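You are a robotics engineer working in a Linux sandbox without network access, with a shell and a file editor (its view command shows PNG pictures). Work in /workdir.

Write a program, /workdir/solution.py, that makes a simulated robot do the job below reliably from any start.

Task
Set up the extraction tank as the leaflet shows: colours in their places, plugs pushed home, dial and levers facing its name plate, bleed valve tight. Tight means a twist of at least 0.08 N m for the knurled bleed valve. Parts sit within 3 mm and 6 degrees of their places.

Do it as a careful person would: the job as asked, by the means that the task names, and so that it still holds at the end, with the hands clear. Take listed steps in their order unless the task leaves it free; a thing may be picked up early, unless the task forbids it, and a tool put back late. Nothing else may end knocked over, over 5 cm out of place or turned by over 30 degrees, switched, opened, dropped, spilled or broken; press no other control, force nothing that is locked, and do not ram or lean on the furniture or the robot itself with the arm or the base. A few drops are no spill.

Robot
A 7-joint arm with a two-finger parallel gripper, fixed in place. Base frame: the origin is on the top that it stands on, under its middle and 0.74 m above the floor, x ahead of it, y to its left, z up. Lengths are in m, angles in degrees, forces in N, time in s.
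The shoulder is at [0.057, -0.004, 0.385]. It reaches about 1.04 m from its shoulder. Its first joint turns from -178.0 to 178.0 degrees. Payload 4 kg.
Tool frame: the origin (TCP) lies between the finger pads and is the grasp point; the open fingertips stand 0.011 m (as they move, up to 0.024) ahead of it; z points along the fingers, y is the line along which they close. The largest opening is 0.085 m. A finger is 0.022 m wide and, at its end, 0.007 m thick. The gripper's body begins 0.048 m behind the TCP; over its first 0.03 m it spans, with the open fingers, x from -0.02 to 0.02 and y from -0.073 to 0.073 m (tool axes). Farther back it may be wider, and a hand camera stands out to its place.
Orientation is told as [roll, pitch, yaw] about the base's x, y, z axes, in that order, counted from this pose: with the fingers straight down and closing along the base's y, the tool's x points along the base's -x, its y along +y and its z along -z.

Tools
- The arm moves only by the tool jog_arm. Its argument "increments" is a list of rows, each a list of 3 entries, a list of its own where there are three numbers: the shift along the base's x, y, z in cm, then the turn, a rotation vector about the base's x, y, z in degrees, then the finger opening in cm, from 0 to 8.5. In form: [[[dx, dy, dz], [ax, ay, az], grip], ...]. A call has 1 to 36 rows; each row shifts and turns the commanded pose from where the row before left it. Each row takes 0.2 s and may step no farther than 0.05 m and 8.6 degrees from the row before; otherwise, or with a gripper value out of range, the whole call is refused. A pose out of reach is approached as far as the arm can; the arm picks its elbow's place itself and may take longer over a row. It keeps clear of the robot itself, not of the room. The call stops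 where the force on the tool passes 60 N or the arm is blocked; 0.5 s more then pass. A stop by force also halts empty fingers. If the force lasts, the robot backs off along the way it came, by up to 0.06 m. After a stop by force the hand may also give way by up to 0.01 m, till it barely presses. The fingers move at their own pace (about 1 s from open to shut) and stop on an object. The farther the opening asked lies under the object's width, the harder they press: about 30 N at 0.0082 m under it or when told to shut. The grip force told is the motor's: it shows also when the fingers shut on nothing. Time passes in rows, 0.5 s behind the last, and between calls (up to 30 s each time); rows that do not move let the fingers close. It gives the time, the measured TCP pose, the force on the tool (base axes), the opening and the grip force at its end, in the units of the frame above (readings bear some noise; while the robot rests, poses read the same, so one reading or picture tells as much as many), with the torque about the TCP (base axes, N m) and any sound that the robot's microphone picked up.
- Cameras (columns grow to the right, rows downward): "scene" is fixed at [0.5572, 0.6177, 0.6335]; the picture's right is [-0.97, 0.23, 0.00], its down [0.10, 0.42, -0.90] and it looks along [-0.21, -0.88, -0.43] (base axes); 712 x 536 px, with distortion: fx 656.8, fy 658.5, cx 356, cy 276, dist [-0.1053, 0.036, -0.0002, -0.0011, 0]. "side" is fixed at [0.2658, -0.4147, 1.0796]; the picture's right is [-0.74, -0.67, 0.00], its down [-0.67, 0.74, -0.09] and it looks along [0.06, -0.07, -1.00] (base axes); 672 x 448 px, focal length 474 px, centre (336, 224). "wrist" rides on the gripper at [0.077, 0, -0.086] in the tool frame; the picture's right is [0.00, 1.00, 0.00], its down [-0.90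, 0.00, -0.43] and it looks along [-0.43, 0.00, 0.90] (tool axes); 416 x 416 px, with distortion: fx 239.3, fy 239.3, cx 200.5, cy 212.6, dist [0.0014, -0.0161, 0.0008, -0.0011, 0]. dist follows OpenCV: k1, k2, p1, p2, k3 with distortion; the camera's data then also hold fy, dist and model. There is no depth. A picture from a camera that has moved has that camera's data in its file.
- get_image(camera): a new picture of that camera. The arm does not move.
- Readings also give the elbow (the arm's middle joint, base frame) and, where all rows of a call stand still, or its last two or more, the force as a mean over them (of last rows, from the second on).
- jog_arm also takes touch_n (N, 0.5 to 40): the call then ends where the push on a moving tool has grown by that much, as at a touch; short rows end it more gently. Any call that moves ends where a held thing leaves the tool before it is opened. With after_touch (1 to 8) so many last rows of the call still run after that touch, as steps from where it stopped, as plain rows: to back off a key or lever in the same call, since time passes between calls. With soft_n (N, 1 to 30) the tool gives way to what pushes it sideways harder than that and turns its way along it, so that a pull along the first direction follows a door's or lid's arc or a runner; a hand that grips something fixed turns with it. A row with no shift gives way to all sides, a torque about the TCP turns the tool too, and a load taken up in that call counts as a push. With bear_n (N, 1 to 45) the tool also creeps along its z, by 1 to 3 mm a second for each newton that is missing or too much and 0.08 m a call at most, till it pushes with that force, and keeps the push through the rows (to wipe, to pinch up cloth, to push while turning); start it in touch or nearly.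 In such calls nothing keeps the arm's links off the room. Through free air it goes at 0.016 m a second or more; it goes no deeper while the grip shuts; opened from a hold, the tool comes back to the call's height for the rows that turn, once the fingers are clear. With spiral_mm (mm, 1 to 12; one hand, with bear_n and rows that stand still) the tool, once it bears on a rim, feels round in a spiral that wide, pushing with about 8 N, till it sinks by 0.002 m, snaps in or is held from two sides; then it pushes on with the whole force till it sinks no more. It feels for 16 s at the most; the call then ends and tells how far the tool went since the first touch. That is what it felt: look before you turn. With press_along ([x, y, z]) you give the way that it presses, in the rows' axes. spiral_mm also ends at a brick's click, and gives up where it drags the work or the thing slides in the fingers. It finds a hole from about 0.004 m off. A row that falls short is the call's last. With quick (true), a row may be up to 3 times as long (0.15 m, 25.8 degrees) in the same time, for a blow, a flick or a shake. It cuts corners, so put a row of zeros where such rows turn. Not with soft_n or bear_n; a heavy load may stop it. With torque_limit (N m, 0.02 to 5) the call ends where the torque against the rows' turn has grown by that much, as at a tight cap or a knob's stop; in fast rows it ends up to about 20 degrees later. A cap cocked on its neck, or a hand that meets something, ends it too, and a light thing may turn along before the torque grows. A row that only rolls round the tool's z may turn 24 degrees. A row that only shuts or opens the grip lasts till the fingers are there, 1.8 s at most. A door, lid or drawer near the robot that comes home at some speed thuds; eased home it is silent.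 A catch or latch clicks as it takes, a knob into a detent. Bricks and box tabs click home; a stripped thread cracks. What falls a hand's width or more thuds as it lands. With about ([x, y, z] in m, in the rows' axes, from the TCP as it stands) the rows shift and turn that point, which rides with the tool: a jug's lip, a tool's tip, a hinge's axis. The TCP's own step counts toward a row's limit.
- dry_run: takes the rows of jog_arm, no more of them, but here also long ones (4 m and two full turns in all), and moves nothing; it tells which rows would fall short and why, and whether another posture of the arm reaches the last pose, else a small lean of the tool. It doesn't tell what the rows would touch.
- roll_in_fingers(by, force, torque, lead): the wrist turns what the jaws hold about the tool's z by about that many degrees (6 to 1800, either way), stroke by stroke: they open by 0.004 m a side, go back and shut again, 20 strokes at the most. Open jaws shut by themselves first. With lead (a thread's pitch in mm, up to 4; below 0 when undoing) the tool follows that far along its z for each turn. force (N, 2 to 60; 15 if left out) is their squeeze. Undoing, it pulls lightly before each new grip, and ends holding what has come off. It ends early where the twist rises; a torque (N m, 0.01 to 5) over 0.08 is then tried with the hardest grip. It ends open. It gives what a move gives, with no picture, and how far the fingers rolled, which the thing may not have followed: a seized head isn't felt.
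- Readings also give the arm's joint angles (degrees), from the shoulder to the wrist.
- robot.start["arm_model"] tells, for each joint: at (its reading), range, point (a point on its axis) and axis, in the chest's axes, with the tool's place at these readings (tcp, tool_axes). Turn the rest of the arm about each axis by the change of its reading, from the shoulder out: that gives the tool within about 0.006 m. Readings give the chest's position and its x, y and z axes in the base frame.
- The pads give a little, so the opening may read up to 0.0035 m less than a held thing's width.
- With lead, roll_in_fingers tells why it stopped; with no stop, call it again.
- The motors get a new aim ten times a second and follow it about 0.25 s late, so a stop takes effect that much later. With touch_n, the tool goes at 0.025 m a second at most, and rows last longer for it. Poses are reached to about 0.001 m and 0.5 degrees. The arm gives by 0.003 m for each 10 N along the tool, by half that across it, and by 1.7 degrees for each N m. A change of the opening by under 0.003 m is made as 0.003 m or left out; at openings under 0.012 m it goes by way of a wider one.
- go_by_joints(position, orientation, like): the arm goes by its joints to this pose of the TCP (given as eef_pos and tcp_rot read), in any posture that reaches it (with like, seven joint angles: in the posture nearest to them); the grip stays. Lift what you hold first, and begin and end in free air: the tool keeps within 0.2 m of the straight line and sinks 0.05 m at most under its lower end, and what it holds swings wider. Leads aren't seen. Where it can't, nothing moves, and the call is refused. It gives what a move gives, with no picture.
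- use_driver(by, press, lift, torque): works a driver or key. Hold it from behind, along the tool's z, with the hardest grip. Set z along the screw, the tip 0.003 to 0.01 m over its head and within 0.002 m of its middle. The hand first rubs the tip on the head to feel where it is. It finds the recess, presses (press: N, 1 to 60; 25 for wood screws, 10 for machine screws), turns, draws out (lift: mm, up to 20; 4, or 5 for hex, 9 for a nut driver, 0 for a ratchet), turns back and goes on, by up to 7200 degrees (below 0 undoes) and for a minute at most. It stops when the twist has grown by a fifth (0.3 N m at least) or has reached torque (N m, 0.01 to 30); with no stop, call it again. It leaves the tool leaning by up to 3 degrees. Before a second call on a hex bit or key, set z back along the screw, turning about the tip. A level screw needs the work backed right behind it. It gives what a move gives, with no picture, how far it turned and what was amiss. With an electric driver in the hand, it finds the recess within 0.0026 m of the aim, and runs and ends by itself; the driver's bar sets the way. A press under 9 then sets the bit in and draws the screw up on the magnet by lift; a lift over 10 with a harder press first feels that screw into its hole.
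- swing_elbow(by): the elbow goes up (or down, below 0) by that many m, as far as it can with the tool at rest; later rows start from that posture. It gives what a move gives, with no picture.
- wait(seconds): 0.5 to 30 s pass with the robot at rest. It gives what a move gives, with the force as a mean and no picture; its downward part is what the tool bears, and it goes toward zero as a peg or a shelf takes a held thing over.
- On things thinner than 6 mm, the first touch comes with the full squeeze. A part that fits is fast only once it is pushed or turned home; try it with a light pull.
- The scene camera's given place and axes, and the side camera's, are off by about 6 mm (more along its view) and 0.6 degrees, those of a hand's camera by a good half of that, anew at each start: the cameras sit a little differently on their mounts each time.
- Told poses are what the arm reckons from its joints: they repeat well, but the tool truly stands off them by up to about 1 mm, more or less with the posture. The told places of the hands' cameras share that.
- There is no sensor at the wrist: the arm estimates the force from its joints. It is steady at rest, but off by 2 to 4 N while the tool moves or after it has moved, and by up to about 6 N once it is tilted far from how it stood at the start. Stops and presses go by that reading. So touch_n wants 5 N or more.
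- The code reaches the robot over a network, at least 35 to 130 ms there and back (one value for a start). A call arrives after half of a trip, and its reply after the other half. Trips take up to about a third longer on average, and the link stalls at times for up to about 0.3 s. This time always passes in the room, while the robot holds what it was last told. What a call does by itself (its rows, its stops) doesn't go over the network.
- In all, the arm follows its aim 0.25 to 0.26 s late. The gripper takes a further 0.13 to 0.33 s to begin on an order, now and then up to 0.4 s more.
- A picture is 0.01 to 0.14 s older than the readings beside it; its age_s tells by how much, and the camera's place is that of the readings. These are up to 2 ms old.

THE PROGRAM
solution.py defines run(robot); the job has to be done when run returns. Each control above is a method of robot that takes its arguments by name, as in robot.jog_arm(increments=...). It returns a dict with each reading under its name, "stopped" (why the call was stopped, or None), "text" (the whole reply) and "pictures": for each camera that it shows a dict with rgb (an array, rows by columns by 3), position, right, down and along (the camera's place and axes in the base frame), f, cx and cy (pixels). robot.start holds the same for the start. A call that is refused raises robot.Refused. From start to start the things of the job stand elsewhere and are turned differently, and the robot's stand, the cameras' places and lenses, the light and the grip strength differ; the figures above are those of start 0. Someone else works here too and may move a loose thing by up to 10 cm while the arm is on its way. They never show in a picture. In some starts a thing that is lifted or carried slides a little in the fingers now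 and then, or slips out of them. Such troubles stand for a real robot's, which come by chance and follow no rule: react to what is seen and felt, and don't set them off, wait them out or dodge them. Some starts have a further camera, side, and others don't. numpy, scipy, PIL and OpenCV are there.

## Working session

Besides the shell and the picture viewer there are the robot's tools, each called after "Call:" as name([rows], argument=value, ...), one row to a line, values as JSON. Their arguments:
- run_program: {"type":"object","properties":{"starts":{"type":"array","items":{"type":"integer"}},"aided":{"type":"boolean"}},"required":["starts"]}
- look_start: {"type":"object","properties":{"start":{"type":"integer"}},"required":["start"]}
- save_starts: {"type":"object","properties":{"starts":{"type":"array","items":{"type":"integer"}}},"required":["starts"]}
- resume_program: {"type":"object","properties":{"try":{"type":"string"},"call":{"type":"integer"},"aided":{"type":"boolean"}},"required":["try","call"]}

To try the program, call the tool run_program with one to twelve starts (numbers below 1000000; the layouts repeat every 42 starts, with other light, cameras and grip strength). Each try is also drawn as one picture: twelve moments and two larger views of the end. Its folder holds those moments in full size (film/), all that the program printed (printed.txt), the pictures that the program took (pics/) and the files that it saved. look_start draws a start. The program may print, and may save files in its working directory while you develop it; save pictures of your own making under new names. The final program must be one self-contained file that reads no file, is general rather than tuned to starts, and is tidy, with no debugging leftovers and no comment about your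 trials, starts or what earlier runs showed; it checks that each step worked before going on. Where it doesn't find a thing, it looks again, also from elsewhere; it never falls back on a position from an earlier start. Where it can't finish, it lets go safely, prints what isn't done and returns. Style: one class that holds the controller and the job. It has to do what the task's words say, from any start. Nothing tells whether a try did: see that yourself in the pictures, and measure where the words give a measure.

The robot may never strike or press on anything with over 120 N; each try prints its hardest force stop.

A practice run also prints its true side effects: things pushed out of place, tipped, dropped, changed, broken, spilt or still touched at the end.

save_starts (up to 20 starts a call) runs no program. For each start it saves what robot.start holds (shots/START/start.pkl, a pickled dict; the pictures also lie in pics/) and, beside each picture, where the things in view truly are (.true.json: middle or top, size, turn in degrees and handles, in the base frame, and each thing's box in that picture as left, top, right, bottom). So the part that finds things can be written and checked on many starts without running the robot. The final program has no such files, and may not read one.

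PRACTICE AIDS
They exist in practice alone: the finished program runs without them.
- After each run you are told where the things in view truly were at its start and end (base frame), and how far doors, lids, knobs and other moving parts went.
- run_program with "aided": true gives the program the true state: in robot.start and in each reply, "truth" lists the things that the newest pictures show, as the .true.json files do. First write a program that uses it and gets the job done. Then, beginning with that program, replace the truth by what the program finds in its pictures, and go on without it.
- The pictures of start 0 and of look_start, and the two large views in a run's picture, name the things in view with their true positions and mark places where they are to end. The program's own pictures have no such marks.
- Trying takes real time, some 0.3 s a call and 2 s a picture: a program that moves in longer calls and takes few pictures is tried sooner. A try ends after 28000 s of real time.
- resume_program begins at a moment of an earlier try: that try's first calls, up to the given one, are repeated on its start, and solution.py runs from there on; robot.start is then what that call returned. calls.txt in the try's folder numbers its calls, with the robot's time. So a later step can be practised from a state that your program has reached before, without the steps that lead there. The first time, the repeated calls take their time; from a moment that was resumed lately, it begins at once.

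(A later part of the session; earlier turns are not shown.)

```bash
cd /workdir && cat src/f_job.py
```

```text
    # ------------------------------------------------------------ choosing moves

    def ground_for(self, thing):
        """Bare places on the table, in easy reach, where a thing may lie as it does."""
        axis, body = thing.T[:3, 2], thing.body
        rest = from_rotvec(swing(axis, axis * [1, 1, 0] if body.small else EZ)) @ thing.T[:3, :3]
        points = (body.points[::max(1, len(body.points) // 80)] - body.middle) @ rest.T
        steps = np.arange(-0.7, 0.71, 0.02)
        places = field(steps, steps, 0.5 * MM + (-points[:, 2].min() if body.small else body.middle[2]))
        places = places[(np.abs(np.linalg.norm(places, axis=1) - 0.53) < 0.15) & (bare_round(self.top, places) > 0.04)]
        poses = frame(turn(EZ, np.arange(0, 360, 20)), places[:, None]).reshape(-1, 4, 4)
        spare = bare_round(self.top, carry(poses, points)).min(1)
        poses, spare = poses[spare > 0.01], spare[spare > 0.01]
        spare = np.minimum(spare, clearance(placed(np.c_[points, 0 * points[:, 0]], poses), self.besides(thing), False))
        costs = 30 * np.linalg.norm(poses[:, :3, 3] - middle_of(thing), axis=1) + 500 * np.maximum(0.03 - spare, 0)
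        best = spread_out(np.c_[poses[:, :2, 3], 0.1 * poses[:, :2, 0]], -costs - 999 * (spare < 0.01), 0.03, 80)
        poses, costs = poses[best] @ frame(rest, -rest @ body.middle), costs[best]
        for k, T in enumerate(poses):
            length = T[:3, 2 if body.small else 0]
            picks = frame(axes(-EZ - length * body.small, np.array([length, -length])), spot(T, body.middle) + 0.01 * EZ)
            room = clearance(placed(hand_balls(0.05), picks), self.besides(thing), False)
            costs[k] += min(min(2 * self.strain(pick) + 1000 * max(0.02 - r, 0), 30) for pick, r in zip(picks, room))
        return make_site(None, poses, costs=costs - costs.min(initial=999))

    def berths_for(self, thing):
        """The board's free holes in which a small thing can stand, away from where it is."""
        board = self.things["board"]
        taken = [other.T[:3, 3] for other in self.loose() if stands(other)]
        holes = [h for radius in thing.body.berths for h in holes_for(board, radius * MM)
                 if all(np.linalg.norm((place - spot(board.T, h[:3, 3]))[:2]) > 0.008 for place in taken)]
        return make_site(board, shifted(all_round(holes, 20), 4 * MM * EZ), (thing.body.berth_depth - 4) * MM) if holes else None

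    def choose(self, thing, site, fresh):
        """The next move: a thing to its site, to a hole of the board or to a better place, or a neighbour out of its way."""
        upright = thing.body.small and stands(thing) and not self.held
        berths = self.berths_for(thing) if thing.body.small and not (upright and site) else None
        ground = self.ground_for(thing) if self.held or fresh and not upright else None
        easy, hard = ((site, 30), (berths, 42), (ground, 45)), ((site, 60), (berths, 80), (ground, 80), (site, 90))

        def first(options, others):
            moves = (place and best_move(self.arm, thing, place, others, worst, self.strain) for place, worst in options)
            return next(filter(None, moves), None)

        others = self.besides(thing)
        move = first(easy, others)
        if move or self.held or not site:
            return move or first(hard, others)
        near = sorted((t for t in self.loose() if t is not thing and t.name not in self.set_aside and apart(t, thing) < 0.03),
                      key=lambda t: apart(t, thing))
        for options in (easy, hard):
            move = options is hard and first(hard, others)
            if move:
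                return move
            for group in [[t] for t in near] + [near] * (len(near) > 1):
                if first(options, [other for other in others if not any(other is t for t in group)]):
                    move = next(filter(None, (self.choose(t, None, True) for t in group)), None)
                    if move:
                        return move
        return None

    # ------------------------------------------------------------ taking and placing

    def come_over(self, T, up=EZ):
        """Takes the open hand to a little above a pose; tells whether it got there."""
        aboves = shifted(T, np.array([0.05, 0.065, 0.08, 0.1, 0.12])[:, None] * up)
        clear = hand_room(aboves, WIDE, self.obstacles()) > 0.012
        if clear.any() and self.travel(aboves[clear][0]):
            return True
        self.dead_ends.append(T)
        return False

    def shove(self, thing):
        """Turns a large thing that no grip reaches with the shut fingers; tells whether there was a way."""
        shove = best_shove(self.arm, thing, self.besides(thing), self.strain)
        if shove and self.come_over(shove[0]) and self.touch_up(thing, [self.shoot()]):
            start, stroke = shove
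            self.set_opening(0)
            self.line(shifted(start, 0.015 * EZ))
            if not self.line(start, 2.5 * MM, touch_n=10)["stopped"]:
                self.line(shifted(start, stroke), 4 * MM, touch_n=20)
            self.line(shifted(self.aim, 0.05 * EZ - 0.1 * stroke))
            self.set_opening(WIDE)
        return bool(shove)

    def grasp(self, move):
        """Shuts the fingers on a thing, and tells whether they have it."""
        thing, hold = move.thing, move.hold
        up = thing.T[:3, 2] if stands(thing) else EZ
        if not self.come_over(thing.T @ move.grip, up):
            return False
        before, view = middle_of(thing), self.shoot()
        there = merit(thing, [view], self.besides(thing)) > 0.5 * thing.merit and self.confirm(thing, self.close_views + [view])
        if not there or np.linalg.norm(middle_of(thing) - before) > (3 if thing.body.small else 6) * MM:
            return False
        pick = thing.T @ move.grip
        if hold.flat:
            pick = frame(axes(pick[:3, 2], np.cross(pick[:3, 1] * [1, 1, 0], pick[:3, 2])), pick[:3, 3] - 3 * MM * EZ)
        pick = shifted(above_table(pick, hold.width), -hold.flat * MM * EZ)
        self.set_opening(hold.width + 2 * GAP)
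        self.line(shifted(pick, 0.015 * up))
        self.line(pick, 2.5 * MM, touch_n=10)
        arrived = gap(self.tool, pick)[0] < 3.5 * MM
        if arrived:
            self.set_opening(hold.width - 0.009)
        if not (arrived and -4 * MM < self.width - hold.width < 2 * MM):
            self.dead_ends.append(pick)
            self.let_go(hold.width, up)
            return False
        self.held, thing.hold, thing.hung = thing, hold, -self.tool[2, :3]
        thing.in_hand = inverse(self.tool) @ thing.T
        thing.in_hand[1] = inverse(move.grip)[1]
        thing.in_hand[:3, :3] = Rotation.from_matrix(thing.in_hand[:3, :3]).as_matrix()
        return True

    def lift(self):
        """Draws the held thing off its place, and sees how it lies in the fingers."""
        up = self.held.T[:3, 2] if stands(self.held) else EZ
        self.line(shifted(self.aim, 0.012 * up), 3 * MM)
        self.line(shifted(self.aim, 0.023 * up))
        self.check_load()

    def let_go(self, width, up=EZ):
        """Opens the fingers and draws them off."""
        if self.held:
            self.held.in_hand, self.held = None, None
        self.set_opening(max(width, self.width) + 2 * GAP - MM)
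        self.line(shifted(self.aim, 0.01 * up), 5 * MM)
        self.line(shifted(self.aim, 0.04 * up))
        self.set_opening(WIDE)

    def tool_for(self, move):
        """The tool's pose that has the held thing at its goal."""
        return goals_of(move.site)[move.goal] @ inverse(self.held.in_hand)

    def base_in_place(self, move):
        """Carries the load high over the assembly to where its base shows, and tells whether that is still there."""
        self.line(self.aloft(self.aim))
        above = self.aloft(self.tool_for(move))
        if not self.held.body.small:
            above = min((shifted(above, aside * above[:3, 1] + 0.02 * EZ) for aside in (-0.09, 0.09)), key=self.strain)
        return self.travel(above) and self.touch_up(move.site.base, [self.shoot()])

    def put(self, move):
        """Takes the held thing to its goal and lets go of it there; tells whether it got there."""
        site = move.site
        if self.is_fitted(site.base) and not self.base_in_place(move):
            return False
        if not self.travel(shifted(self.tool_for(move), (site.depth + 0.02) * EZ)):
            self.dead_ends.append(self.tool_for(move))
            return False
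        view, hover = self.check_load(), self.aim
        if site.base and self.held.body.small and not self.touch_up(site.base, [view]):
            return False
        if self.lower(move):
            self.let_go(move.hold.width)
            return True
        self.line(shifted(self.aim, (hover[2, 3] - self.aim[2, 3]) * EZ), 5 * MM)
        self.check_load()
        return False

    def lower(self, move):
        """Lowers the held thing into its place by feel; tells whether it got there."""
        site, thing, T = move.site, self.held, self.tool_for(move)

        def short():
            return self.tool[2, 3] - T[2, 3]

        self.line(shifted(T, (site.depth + 0.016) * EZ), 0.01)
        self.line(shifted(T, -2 * MM * EZ), 2 * MM, touch_n=8)
        if site.base is None:
            if short() > 3 * MM:
                self.line(shifted(T, -2 * MM * EZ), 2 * MM, touch_n=8)
            return True
        if site.screwed:
            return self.screw_in()
        entered = np.clip(site.depth / 2, 3 * MM, 13 * MM)
        if short() > entered and not thing.fast:
            self.press(site.push or 10, spiral_mm=3)
        if site.push and short() < entered and not thing.fast:
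            self.line(shifted(self.aim, -0.014 * EZ), MM, touch_n=32)
        self.line(shifted(self.aim, max(self.reply["wrist_force"][2] - 4, 0) * 0.25 * MM * EZ))
        return thing.fast if site.push else short() < entered

    def screw_in(self):
        """Turns the held thing down its thread till it is tight."""
        thing = self.held
        thing.in_hand, self.held = None, None
        for _ in range(5):
            self.aim = None
            reply = self.note(self.robot.roll_in_fingers(by=1800, force=15, torque=0.12, lead=1))
            thing.fast = bool(reply["stopped"]) or reply["fingers rolled"] < 200
            if thing.fast:
                break
        return True

    def carry_out(self, move):
        """Makes a move, trying again while the thing is in the hand; the move that was made is the result, if any."""
        thing = move.thing
        try:
            if not self.grasp(move):
                return None
            self.lift()
            for misses in range(6):
                if self.put(move):
                    return move
                if move.site.base is not None:
                    self.locate(move.site.base.name)
                move = self.choose(thing, move.site if misses < 2 and move.site.base else None, False)
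                if move is None:
                    break
        except Slipped:
            self.let_go(thing.hold.width)
            self.hunt(thing.name)
            return None
        raise Stuck(f"can't put the {thing.name} down")

    # ------------------------------------------------------------ the steps

    def sits_at(self, thing, site):
        """Whether the close views show a thing at a site, about as well as anywhere else."""
        goals, others = goals_of(site), self.besides(thing)
        goal = goals[np.argmax(goals[:, :3, 0] @ thing.T[:3, 0])]
        trial = make_thing(thing.body, goal)
        fit(trial, self.close_views, others, [0.1, 0.1, 0.1, 0.1, 0.1, 3], (2, 2))
        score = merit(trial, self.close_views, others)
        if score > max(thing.merit - 0.12, 0.55):
            thing.T, thing.merit = trial.T, score
        turned = max(between(goal[:3, k], thing.T[:3, k]) for k in ([2] if thing.body.round else [0, 2]))
        return thing.merit > 0.55 and np.linalg.norm(spot(goal, thing.body.middle) - middle_of(thing)) < 3 * MM and turned < 5

    def is_home(self, name, site):
        """Looks for a thing, and tells whether it is at its site, and fast there if it has to be."""
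        for _ in range(3):
            thing = self.things.get(name)
            seen = thing and self.look_closely(thing)
            if thing and np.linalg.norm(middle_of(thing) - spot(goals_of(site)[0], thing.body.middle)) < 0.03:
                self.touch_up(site.base, self.close_views)
                if self.sits_at(thing, site) or thing.fast:
                    return thing.fast or not (site.push or site.screwed)
            if seen:
                return False
            self.hunt(name)
        raise Stuck(f"can't make out the {name}")

    def install(self, name, site):
        """Brings a thing to its site, and sees that it is there."""
        laid = False
        self.set_aside = []
        for _ in range(12):
            if self.is_home(name, site):
                return
            thing = self.things[name]
            move = self.choose(thing, site, not laid) or laid and self.choose(thing, site, True)
            if not move:
                if thing.body.small or not self.shove(thing):
                    break
                self.hunt(name)
            elif move.thing is thing:
                move = self.carry_out(move)
                laid = move.site.base is None if move else laid
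            else:
                self.set_aside.append(move.thing.name)
                move = self.choose(self.locate(move.thing.name), None, True)
                if move and self.carry_out(move):
                    self.locate(move.thing.name)
        raise Stuck(f"the {name} isn't in its place")

    def sites(self):
        """The steps of the leaflet: each part with its site."""
        def at(*place):
            return frame(p=np.array(place) * MM)

        tank, rack, lid = (self.things[name] for name in ("tank", "rack", "lid"))
        return {
            "rack": make_site(tank, all_round(at(0, 0, 10), 180), 0.062),
            **{f"{c} tube": make_site(rack, all_round(at(x, 0, 4)), 0.026) for c, x in zip(COLOURS, ROW)},
            "lid": make_site(tank, at(0, 0, 65), 0.008),
            "gauge": make_site(lid, at(-66, 33, 19.7), 0.0105, push=26),
            "valve": make_site(lid, all_round(at(66, 33, 20)), 0.01, screwed=True),
            **{f"stopcock {k + 1}": make_site(lid, at(x, 0, 21), 0.009, push=26) for k, x in enumerate(ROW)},
            **{f"{c} cartridge": make_site(lid, all_round(at(x, 0, 47.5)), 0.009, push=26) for c, x in zip(COLOURS, ROW)}}

    def assemble(self):
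        tank = self.things["tank"]
        for name, site in self.sites().items():
            if self.is_fitted(self.things.get(name)):
                continue
            self.install(name, site)
            thing = self.things[name]
            self.assembly.append(thing)
            if thing.body.small:
                thing.T = goals_of(site)[0]
            else:
                yaw = heading(thing.T[:3, 0]) + 180 * (thing.T[:3, 0] @ tank.T[:3, 0] < 0)
                thing.T = frame(turn(EZ, yaw), [*thing.T[:2, 3], goals_of(site)[0, 2, 3]])

    def work(self):
        self.survey()
        self.assemble()
```

```bash
cd /workdir && cat src/d_motion.py src/e_see.py
```

```text
# ---------------------------------------------------------------- the job

class Stuck(Exception):
    """The job can't go on."""


class Slipped(Exception):
    """The held part has left the fingers."""


class TankJob:
    """The arm's controller and the job that it does."""

    def __init__(self, robot):
        self.robot = robot
        self.arm = measure_arm(robot.start)
        self.chance = np.random.default_rng(0)
        self.mount, self.camera_offsets, self.cast = CAMERA, [], np.zeros(2, np.float32)
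        self.top = None
        self.things = {"stand": make_thing(STAND, frame(), "stand")}
        self.assembly = []
        self.held = None
        self.dead_ends = []
        self.close_views = []
        self.set_aside = []
        self.opening = WIDE
        self.aim = None
        self.note(robot.start)

    # ------------------------------------------------------------ moving

    def note(self, reply):
        self.reply, self.joints, self.width = reply, np.array(reply["joint angles"]), reply["width"]
        self.tool = frame(Rotation.from_euler("xyz", reply["tcp_rot"], degrees=True).as_matrix() @ DOWN,
                          reply["eef_pos"])
        if self.aim is None or reply["stopped"] or np.any(np.greater(gap(self.aim, self.tool), (2 * MM, 1.2))):
            self.aim = self.tool
        if self.held:
            self.held.T = self.tool @ self.held.in_hand
            self.held.fast |= "snap" in reply["text"].partition("heard")[2]
            if "left the tool" in (reply["stopped"] or "") or self.width < self.opening + 2 * MM:
                raise Slipped
        return reply

    def line(self, T, step=0.02, **options):
        """Moves the tool straight to a pose."""
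        shift, twist = T[:3, 3] - self.aim[:3, 3], rotvec(T[:3, :3] @ self.aim[:3, :3].T)
        n = int(np.clip(np.ceil(max(np.linalg.norm(shift) / step, np.linalg.norm(twist) / 7)), 1, 36))
        self.aim = T
        row = [list(shift / n * 100), list(twist / n), self.opening * 100]
        return self.note(self.robot.jog_arm(increments=[row] * n, **options))

    def set_opening(self, opening):
        opening = float(np.clip(opening, 0, WIDE))
        if opening != self.opening:
            self.opening = opening
            self.line(self.aim)

    def press(self, force, rows=4, **options):
        """Pushes the tool straight down with a force."""
        still = [[0, 0, 0], [0, 0, 0], self.opening * 100]
        self.aim = None
        return self.note(self.robot.jog_arm(increments=[still] * rows, bear_n=force, press_along=[0, 0, -1], **options))

    def besides(self, thing):
        return [other for other in self.things.values() if other is not thing and other is not self.held]

    def obstacles(self):
        return self.besides(None)

    def load_balls(self):
        """Balls in the tool's frame that cover the hand and what it holds."""
        balls = hand_balls(round(self.width, 3))
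        if self.held:
            balls = np.r_[balls, placed(body_balls(self.held.body), self.held.in_hand[None])[0]]
        return balls

    def load_room(self, poses):
        return clearance(placed(self.load_balls(), poses), self.obstacles())

    def arm_room(self, joints):
        return clearance(arm_balls(self.arm, joints), self.obstacles())

    def good_postures(self, T):
        """Joint angles that reach a pose with room for the links, and the cost of each."""
        swings = np.array([0, -12, 12, -25, 25, -40, 40, -55, 55])
        found = postures(self.arm, T, swings)
        spare = np.minimum(found - self.arm.range[:, 0], self.arm.range[:, 1] - found)
        spare[:, 3] += 6
        cost = (0.6 * np.tile(np.abs(swings), 2) + 0.1 * np.abs(found[:, 4]) + 2 * np.maximum(22 - spare.min(1), 0)
                + 2 * np.maximum(18 - np.abs(found[:, 5]), 0) + 60 * (found[:, 5] < 0))
        good = (spare.min(1) > 7) & in_reach(self.arm, T)
        if good.any():
            good[good] = self.arm_room(found[good]) > 0.024
        return found[good], cost[good]

    def strain(self, T):
        """The cost of the arm's posture as it comes down to a pose."""
        if any(np.all(np.less(gap(T, other), (0.015, 20))) for other in self.dead_ends):
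            return 999
        return 0.12 * max(self.good_postures(shifted(T, rise * EZ))[1].min(initial=9999) for rise in (0, 0.05))

    def over(self, T):
        """The lowest pose straight over the given one at which the hand and its load are in free air."""
        poses = shifted(T, np.arange(0, 0.2, 0.006)[:, None] * EZ)
        rise = np.minimum(self.load_room(poses), FREE).argmax()
        return pulled_in(self.arm, poses[rise]) if rise else T

    def leg_is_clear(self, start, end, margins):
        """Whether the links and the hand keep their margins on the way between two postures."""
        sweep = np.linalg.norm(np.diff(arm_balls(self.arm, np.linspace(start, end, 5)), axis=0), axis=-1).sum(0).max()
        path = np.linspace(start, end, int(sweep / 0.012 + np.abs(end - start)[4:].max() / 3) + 3)
        return self.arm_room(path).min() > margins[0] and self.load_room(forward(self.arm, path)[2]).min() > margins[1]

    def raised(self, joints, lift):
        T = shifted(forward(self.arm, joints[None])[2][0], lift * EZ)
        found = postures(self.arm, pulled_in(self.arm, T), np.arange(-60, 61, 5))
        return found[np.abs(found - joints).sum(1).argmin()]

    def route(self, end):
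        """Joint angles to pass on the way to the given ones, or None."""
        start, middle = self.joints, (self.joints + end) / 2
        both = np.array([start, end])
        margins = [min(FREE, room.min()) - 4 * MM
                   for room in (self.arm_room(both), self.load_room(forward(self.arm, both)[2]))]
        ways = [[]]
        for lift in (0.04, 0.08, 0.14, 0.22, 0.32):
            a, b, m = (self.raised(q, lift) for q in (start, end, middle))
            ways += [[m], [a], [b], [a, b], [a, m, b]]
        for way in ways:
            stops = [start, *way, end]
            inside = all(np.all((q > self.arm.range[:, 0] + 2) & (q < self.arm.range[:, 1] - 2)) for q in way)
            if inside and all(self.leg_is_clear(a, b, margins) for a, b in zip(stops, stops[1:])):
                return [q for a, b in zip(stops, stops[1:]) for q in straight_legs(self.arm, a, b)]
        return None

    def swing_leg(self, T, joints):
        """Goes by the joints to a pose; where the robot won't, the tool is led along the same way."""
        angles = Rotation.from_matrix(T[:3, :3] @ DOWN).as_euler("xyz", degrees=True)
        try:
            reply = self.robot.go_by_joints(position=list(T[:3, 3]), orientation=list(angles), like=list(joints))
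            self.aim = T
            self.note(reply)
        except self.robot.Refused:
            path = np.linspace(self.joints, joints, int(np.abs(joints - self.joints).max() / 12) + 2)
            all(not self.line(pose)["stopped"] for pose in [*forward(self.arm, path)[2][1:-1], T])
        return not self.reply["stopped"] and gap(self.tool, T)[0] < 0.01

    def swing_to(self, T):
        """Takes the tool to a pose in free air; tells whether it got there."""
        ends, costs = self.good_postures(T)
        routes = (self.route(end) for end in ends[np.argsort(costs + 0.15 * np.abs(ends - self.joints).max(1))[:4]])
        stops = next(filter(None, routes), None)
        return bool(stops) and all(map(self.swing_leg, [*forward(self.arm, np.array(stops))[2][:-1], T], stops))

    def travel(self, T):
        """Takes the tool straight up into free air, across and straight down to a pose; tells whether it got there."""
        start, end = self.over(self.aim), self.over(T)
        if start is not self.aim:
            self.line(start)
        return self.swing_to(end) and (end is T or not self.line(T)["stopped"])

    def aloft(self, T):
        """The pose, raised till the hand and its load are well above the whole assembly."""
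        top = max(carry(member.T, member.body.corners)[:, 2].max() for member in self.assembly)
        balls = placed(self.load_balls(), T[None])[0]
        return pulled_in(self.arm, shifted(T, max(top + FREE + MM - np.min(balls[:, 2] - balls[:, 3]), 0) * EZ))

    # ------------------------------------------------------------ looking

    def shoot(self, whole=False):
        """Takes a picture with the hand camera; the load is blanked out unless the whole is asked for."""
        picture = self.robot.get_image(camera="wrist")["pictures"]["wrist"]
        told = told_camera(picture)
        self.camera_offsets.append(told[:3, 3] - spot(self.tool, CAMERA[:3, 3]))
        self.tool = shifted(told, -np.median(self.camera_offsets, 0)) @ inverse(CAMERA)
        if self.held:
            self.held.T = self.tool @ self.held.in_hand
        view = make_view(picture, self.tool, self.mount, self.width)
        view.maps = colour_maps(view, self.cast)
        return view if whole or not self.held else without(view, [self.held])

    def outlooks(self, tilts):
        """Turns of the camera to choose from, and the line along which each is to see its target.

        A load is kept level, and the target is seen past it.
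        """
        if self.held:
            yaw, aside, _ = field(np.arange(0, 360, 30), [-0.62, 0.62], 0).T
            R = turn(EZ, yaw) @ self.tool[:3, :3] @ self.mount[:3, :3]
            return R, unit(R[:, :, 2] + aside[:, None] / (1 + self.held.body.small) * R[:, :, 0] - 0.25 * R[:, :, 1])
        tilt, bearing, spin = field(tilts, np.arange(0, 360, 30), np.arange(0, 360, 30)).T
        R = (turn(EZ, bearing) @ turn(EY, 180 - tilt) @ turn(EZ, spin))[(tilt > 0) | (bearing == 0)]
        return R @ turn(EX, -8), R[:, :, 2]

    def look_at(self, point, distance, tilts=(0, 15, 30), unlike=(), side=None, yaw=None, thing=None):
        """Pictures a point or thing, if possible from a side, at a yaw or unlike other views: a list of one or none."""
        R, sight = self.outlooks(tilts)
        tools = frame(R, point - (distance + 0.08 * bool(self.held)) * sight) @ inverse(self.mount)
        cost = 0.25 * np.linalg.norm(rotvec(tools[:, :3, :3] @ self.tool[:3, :3].T), axis=1)
        cost += 100 * np.linalg.norm(tools[:, :3, 3] - self.tool[:3, 3], axis=1)
        cost += 1.5 * np.maximum(between(tools[:, :3, 2], -EZ) - 35, 0)
        for view in unlike:
            cost += 3 * np.maximum(38 - between(sight, point - view.T[:3, 3]), 0)
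        if side is not None:
            cost += between(-sight, side)
        if yaw is not None:
            cost += np.abs(wrap(lean_and_yaw(tools[:, :3, :3])[1] - yaw))
        if thing is not None and thing.body.small:
            eyes, which = np.unique((point - distance * sight).round(4), axis=0, return_inverse=True)
            cost += 120 * np.array([hidden_share(thing, self.besides(thing), eye) for eye in eyes])[which.ravel()]
        tries = 0
        for k in np.argsort(cost + 1000 * ~in_reach(self.arm, tools))[:200]:
            if self.load_room(tools[k:k + 1])[0] >= FREE and self.good_postures(tools[k])[1].min(initial=999) < 60:
                if self.travel(tools[k]):
                    return [self.shoot()]
                tries += 1
                if tries == 4:
                    break
        return []

    def search(self, name, views, centre, radius, least=0.72, fallen=False):
        """Searches the views for a thing round a centre, and tells whether it is plain to see."""
        thing, body = self.things.get(name), BODIES[name]
        others = [other for other in self.besides(thing) if not (self.is_fitted(thing) and self.is_fitted(other))]
        found = []
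        for breadth in (5, 16) if views else ():
            found += candidates(tumbled(body) if fallen else body, views, others, centre, radius, self.top, self.chance, breadth)[:1]
            if not found or not 0.4 < found[0].merit < 1:
                break
        best = max(found, key=lambda t: t.merit, default=None)
        if best is None or best.merit < least:
            return False
        thing = self.things.setdefault(name, make_thing(body, best.T, name))
        old, thing.T, thing.merit = thing.T, best.T, best.merit
        if thing.body.twofold and thing.T[:3, 0] @ old[:3, 0] < 0:
            thing.T = thing.T @ frame(turn(EZ, 180))
        self.follow(thing, old)
        return True

    def is_fitted(self, thing):
        return any(member is thing for member in self.assembly)

    def follow(self, thing, old):
        """Moves the rest of the assembly along with a member that has a new pose."""
        if self.is_fitted(thing):
            change = thing.T @ inverse(old)
            for member in self.assembly:
                member.T = member.T if member is thing else change @ member.T

    def survey(self):
        """Finds all the things of the job, and how the camera sits on the hand."""
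        ahead = table_heading(self.robot.start["pictures"]["scene"])
        self.line(shifted(self.aim, max(0.34 - self.aim[2, 3], 0) * EZ), 0.04)
        self.things["unseen"] = make_thing(UNSEEN, frame())
        targets = [turn(EZ, ahead + aside) @ EX * reach for reach, aside in
                   ((0.58, 0), (0.78, -8), (0.42, 22), (0.62, -28), (0.75, 18), (0.4, -20), (0.6, 40))]
        views = []

        def find_from_above(names):
            while True:
                if len(views) >= 3:
                    self.cast = colour_cast(views)
                    for view in views:
                        view.T, view.maps = view.tool @ self.mount, colour_maps(view, self.cast)
                    self.top = table_top(views)
                    unseen = self.things.pop("unseen", None)
                    names = [n for n in names if not self.search(
                        n, views, turn(EZ, ahead) @ EX * 0.55, 0.6, 0.8 if targets else 0.6)]
                    if unseen and "leaflet" not in self.things:
                        self.things["unseen"] = unseen
                    if not names:
                        return
                if not targets:
                    raise Stuck(f"can't find the {names[0]}")
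                point = targets.pop(0)
                views.extend(self.look_at(point, 0.49, (0, 15, 25), side=EZ - unit(point) * (np.linalg.norm(point) - 0.5)))

        find_from_above(["leaflet", "board"])
        along = heading(self.things["board"].T[:3, 0])
        along += 90 * round(wrap(heading(self.things["leaflet"].T[:3, 0]) - along) / 90)
        self.things["wall"] = make_thing(WALL, frame(turn(EZ, along)), "wall")
        near = self.calibrate_on_board(views)
        find_from_above(["leaflet", "tank", "lid", "rack"])
        self.find_small_things(near)
        self.find_name_plate()

    def calibrate_on_board(self, far_views):
        """Pictures the board from all round with the hand turned; the views are the result."""
        board, views = self.things["board"], []
        centre, ahead = middle_of(board), heading(board.T[:3, 3])
        for yaw, bearing, distance in ((20, 0, 0.33), (80, 90, 0.25), (140, 135, 0.3), (-160, 180, 0.25),
                                       (-100, 270, 0.3), (-40, 315, 0.25)):
            out = turn(EZ, ahead + bearing) @ EX
            views += self.look_at(centre + 0.04 * out, distance, (10, 20, 30), side=EZ + 0.4 * out, yaw=ahead + yaw)
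        own_view = SimpleNamespace(**vars(views[0]))
        own_view.image, own_view.free = np.median([v.image for v in views + far_views], 0), np.ones_like(own_view.free)
        fingers, steps = make_thing(FINGERS, own_view.tool), np.arange(-10, 10, 0.6) * MM
        seen = slide_onto_edges(fingers, own_view, field(steps, steps, 1.5 * steps[::2]) @ own_view.T[:3, :3].T)
        first, trials = inverse(seen.T) @ own_view.T, []
        while len(trials) < 6 or len(trials) < 60 and max(trial[0] for trial in trials) < 0.5:
            off = self.chance.normal(size=3) * [MM, MM, 0] * min(3 + len(trials) / 2, 10)
            trial = make_thing(BOARD, board.T @ frame(turn(EZ, 180 * len(trials)), off))
            mount = calibrate(views + far_views, trial, first, own_view, fingers)
            trials.append((support(trial, views, []), trial.T, mount))
        _, board.T, self.mount = max(trials, key=lambda trial: trial[0])
        for view in views:
            view.T = view.tool @ self.mount
        return views

    def find_small_things(self, views):
        """Searches the board and the table round it, with more views as long as something is missing."""
        centre = self.things["board"].T[:3, 3]
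        for bearings in ((), (0, 120, 240), (60, 180, 300)):
            for bearing in bearings:
                views = views + self.look_at(centre + turn(EZ, bearing) @ EX * 0.15, 0.27)
            for name in SMALL_THINGS:
                if name not in self.things:
                    self.search(name, views, centre, 0.3)
            if all(name in self.things for name in SMALL_THINGS):
                return

    def find_name_plate(self):
        """Turns the tank's frame so that its name plate is on the -y side."""
        tank, contrast = self.locate("tank"), 0
        for side in (1, -1) * 3:
            views = self.look_at(middle_of(tank), 0.25, (30, 40), side=EZ + side * tank.T[:3, 1])
            if views and self.confirm(tank, views):
                contrast += plate_side(tank, views)
            else:
                self.locate("tank")
            if abs(contrast) > 0.4:
                tank.T = tank.T @ frame(turn(EZ, 180 * (contrast < 0)))
                self.assembly.append(tank)
                return
        raise Stuck("can't see the name plate")

    def confirm(self, thing, views):
        """Fits a thing to close views, and tells whether they show it about where it was."""
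        others, old = self.besides(thing), thing.T
        slack = thing.body.slack * (0.6 if thing.body.small else 0.4)
        if self.is_fitted(thing):
            slack[2:5] = 0.001
        fit(thing, views, others, slack)
        thing.merit = hop(thing, views, others, slack, self.chance, 5)
        if thing.merit < (0.6 if thing.body.small else 0.7):
            thing.T = old
            return thing.body.small and self.search(thing.name, views, middle_of(thing) * [1, 1, 0], 0.06, 0.75)
        self.follow(thing, old)
        if thing.body.small and thing.merit < 1.0:
            self.search(thing.name, views, middle_of(thing) * [1, 1, 0], 0.06, thing.merit + 0.03)
        return True

    def check_round(self, centre, radius, views, but):
        """Sees that the things round a place are still where they were."""
        for other in self.besides(but):
            if other.name not in BODIES or self.is_fitted(other) and (other.body is not TANK or self.is_fitted(but)):
                continue
            if other.body.small and np.linalg.norm(middle_of(other) - centre) < radius:
                if not self.confirm(other, views):
                    self.search(other.name, views, centre * [1, 1, 0], 0.15, 0.8)
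            elif not other.body.small and distance_to(other.body, spot(inverse(other.T), centre)) < radius / 2:
                if not self.touch_up(other, views):
                    self.search(other.name, views, middle_of(other) * [1, 1, 0], 0.13, 0.9)

    def hunt(self, name):
        """Searches for a thing that isn't where it was: round that place, then all over the table."""
        thing = self.things.get(name)
        if self.is_fitted(thing):
            thing = self.things["lid" if self.is_fitted(self.things["lid"]) else "tank"]
            name = thing.name
        last = middle_of(thing or self.things["board"]) * [1, 1, 0]
        level = thing.T[2, 3] if self.is_fitted(thing) else 0
        steps = np.arange(-0.9, 0.91, 0.2)
        places = field(steps, steps, 0)
        places = places[(inset(self.top, places) > 0) & (np.abs(np.linalg.norm(places, axis=1) - 0.55) < 0.35)
                        & (carry(inverse(self.things["leaflet"].T), places)[:, 2] > 0)]
        for centre in [last, *places[np.argsort(np.linalg.norm(places - last, axis=1))]]:
            views = []
            for _ in range(3 if centre is last else 2):
                views += self.look_at(centre + level * EZ, 0.3, unlike=views, yaw=lean_and_yaw(self.tool[:3, :3])[1] + 60)
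            found = self.search(name, views, centre + level * EZ, 0.22)
            if name in ("lid", "rack") and not self.is_fitted(thing):
                found |= self.search(name, views, centre, 0.15, thing.merit + 0.05 if found else 0.72, fallen=True)
            if found:
                self.check_round(centre, 0.13, views, self.things[name])
                return
        raise Stuck(f"can't find the {name}")

    def look_closely(self, thing):
        """Finds a thing's pose, and that of its loose neighbours, from two close views; tells whether it is there."""
        distance = 0.17 if thing.body.small else 0.23
        front = 2 * EZ - thing.T[:3, 1] if thing.body is GAUGE else None
        views = self.look_at(middle_of(thing), distance, (15, 25), side=front, thing=thing)
        views += self.look_at(middle_of(thing), distance, (15, 25, 35), unlike=views, thing=thing)
        self.close_views = views
        if not (views and self.confirm(thing, views)):
            return False
        self.check_round(middle_of(thing), 0.08, views, thing)
        return True

    def locate(self, name):
        """The thing of that name, with its pose from close views, wherever it has got to."""
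        for _ in range(3):
            if name in self.things and self.look_closely(self.things[name]):
                return self.things[name]
            self.hunt(name)
        raise Stuck(f"can't make out the {name}")

    def loose(self):
        return [t for t in self.things.values() if t.body.small and not self.is_fitted(t) and t is not self.held]

    def check_load(self):
        """Pictures the held thing and finds how it lies in the fingers; the view past it is the result."""
        view, thing = self.shoot(True), self.held
        others, basis, expected = self.besides(thing), axes(thing.T[:3, 2], self.tool[:3, 1]), thing.in_hand
        fit(thing, [view], others, [0.1, 0.2, 0.2, 0.2, 0.1, 0.2], (2, 2), basis)
        best, thing.merit = thing.T, support(thing, [view], others)

        def attempt(shift, twist, gain):
            thing.T = self.tool @ frame(turn(EY, twist), shift) @ expected
            fit(thing, [view], others, [0.4, 1, 1, 3, 1, 3 if thing.body.small else 1], (4, 3, 2, 2, 1.5), basis)
            return support(thing, [view], others) - gain, gain, thing.T

        downs = unit(np.array([thing.hung, -self.tool[2, :3]]) * [1, 0, 1])
        trials = [attempt(far * MM * down, twist, 0.12) for down in downs[:1 + (between(*downs) > 15)]
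                  for far in (3, 6, 9, 12, 16) for twist in (0, -7, 7)]
        if max([thing.merit] + [t[0] + t[1] for t in trials]) < 0.42:
            trials += [attempt(s * [5 * MM, 0, 5 * MM], 20 * s[1], 0.2) for s in self.chance.normal(size=(60, 3))]
        score, gain, T = max(trials, key=lambda trial: trial[0])
        if score > thing.merit:
            best, thing.merit = T, score + gain
        thing.T, thing.in_hand, thing.hung = best, inverse(self.tool) @ best, downs[1]
        return without(view, [thing])

    def touch_up(self, thing, views):
        """Corrects a standing thing's place by the little that its visible edges tell; tells whether it is there."""
        old, others = thing.T, self.besides(thing)
        fit(thing, views, others, [0.5, 0.5, 0.001, 0.001, 0.001, 0.2], (3, 2, 2))
        there = support(thing, views, others) > 0.27
        thing.T = thing.T if there else old
        self.follow(thing, old)
        return there
```

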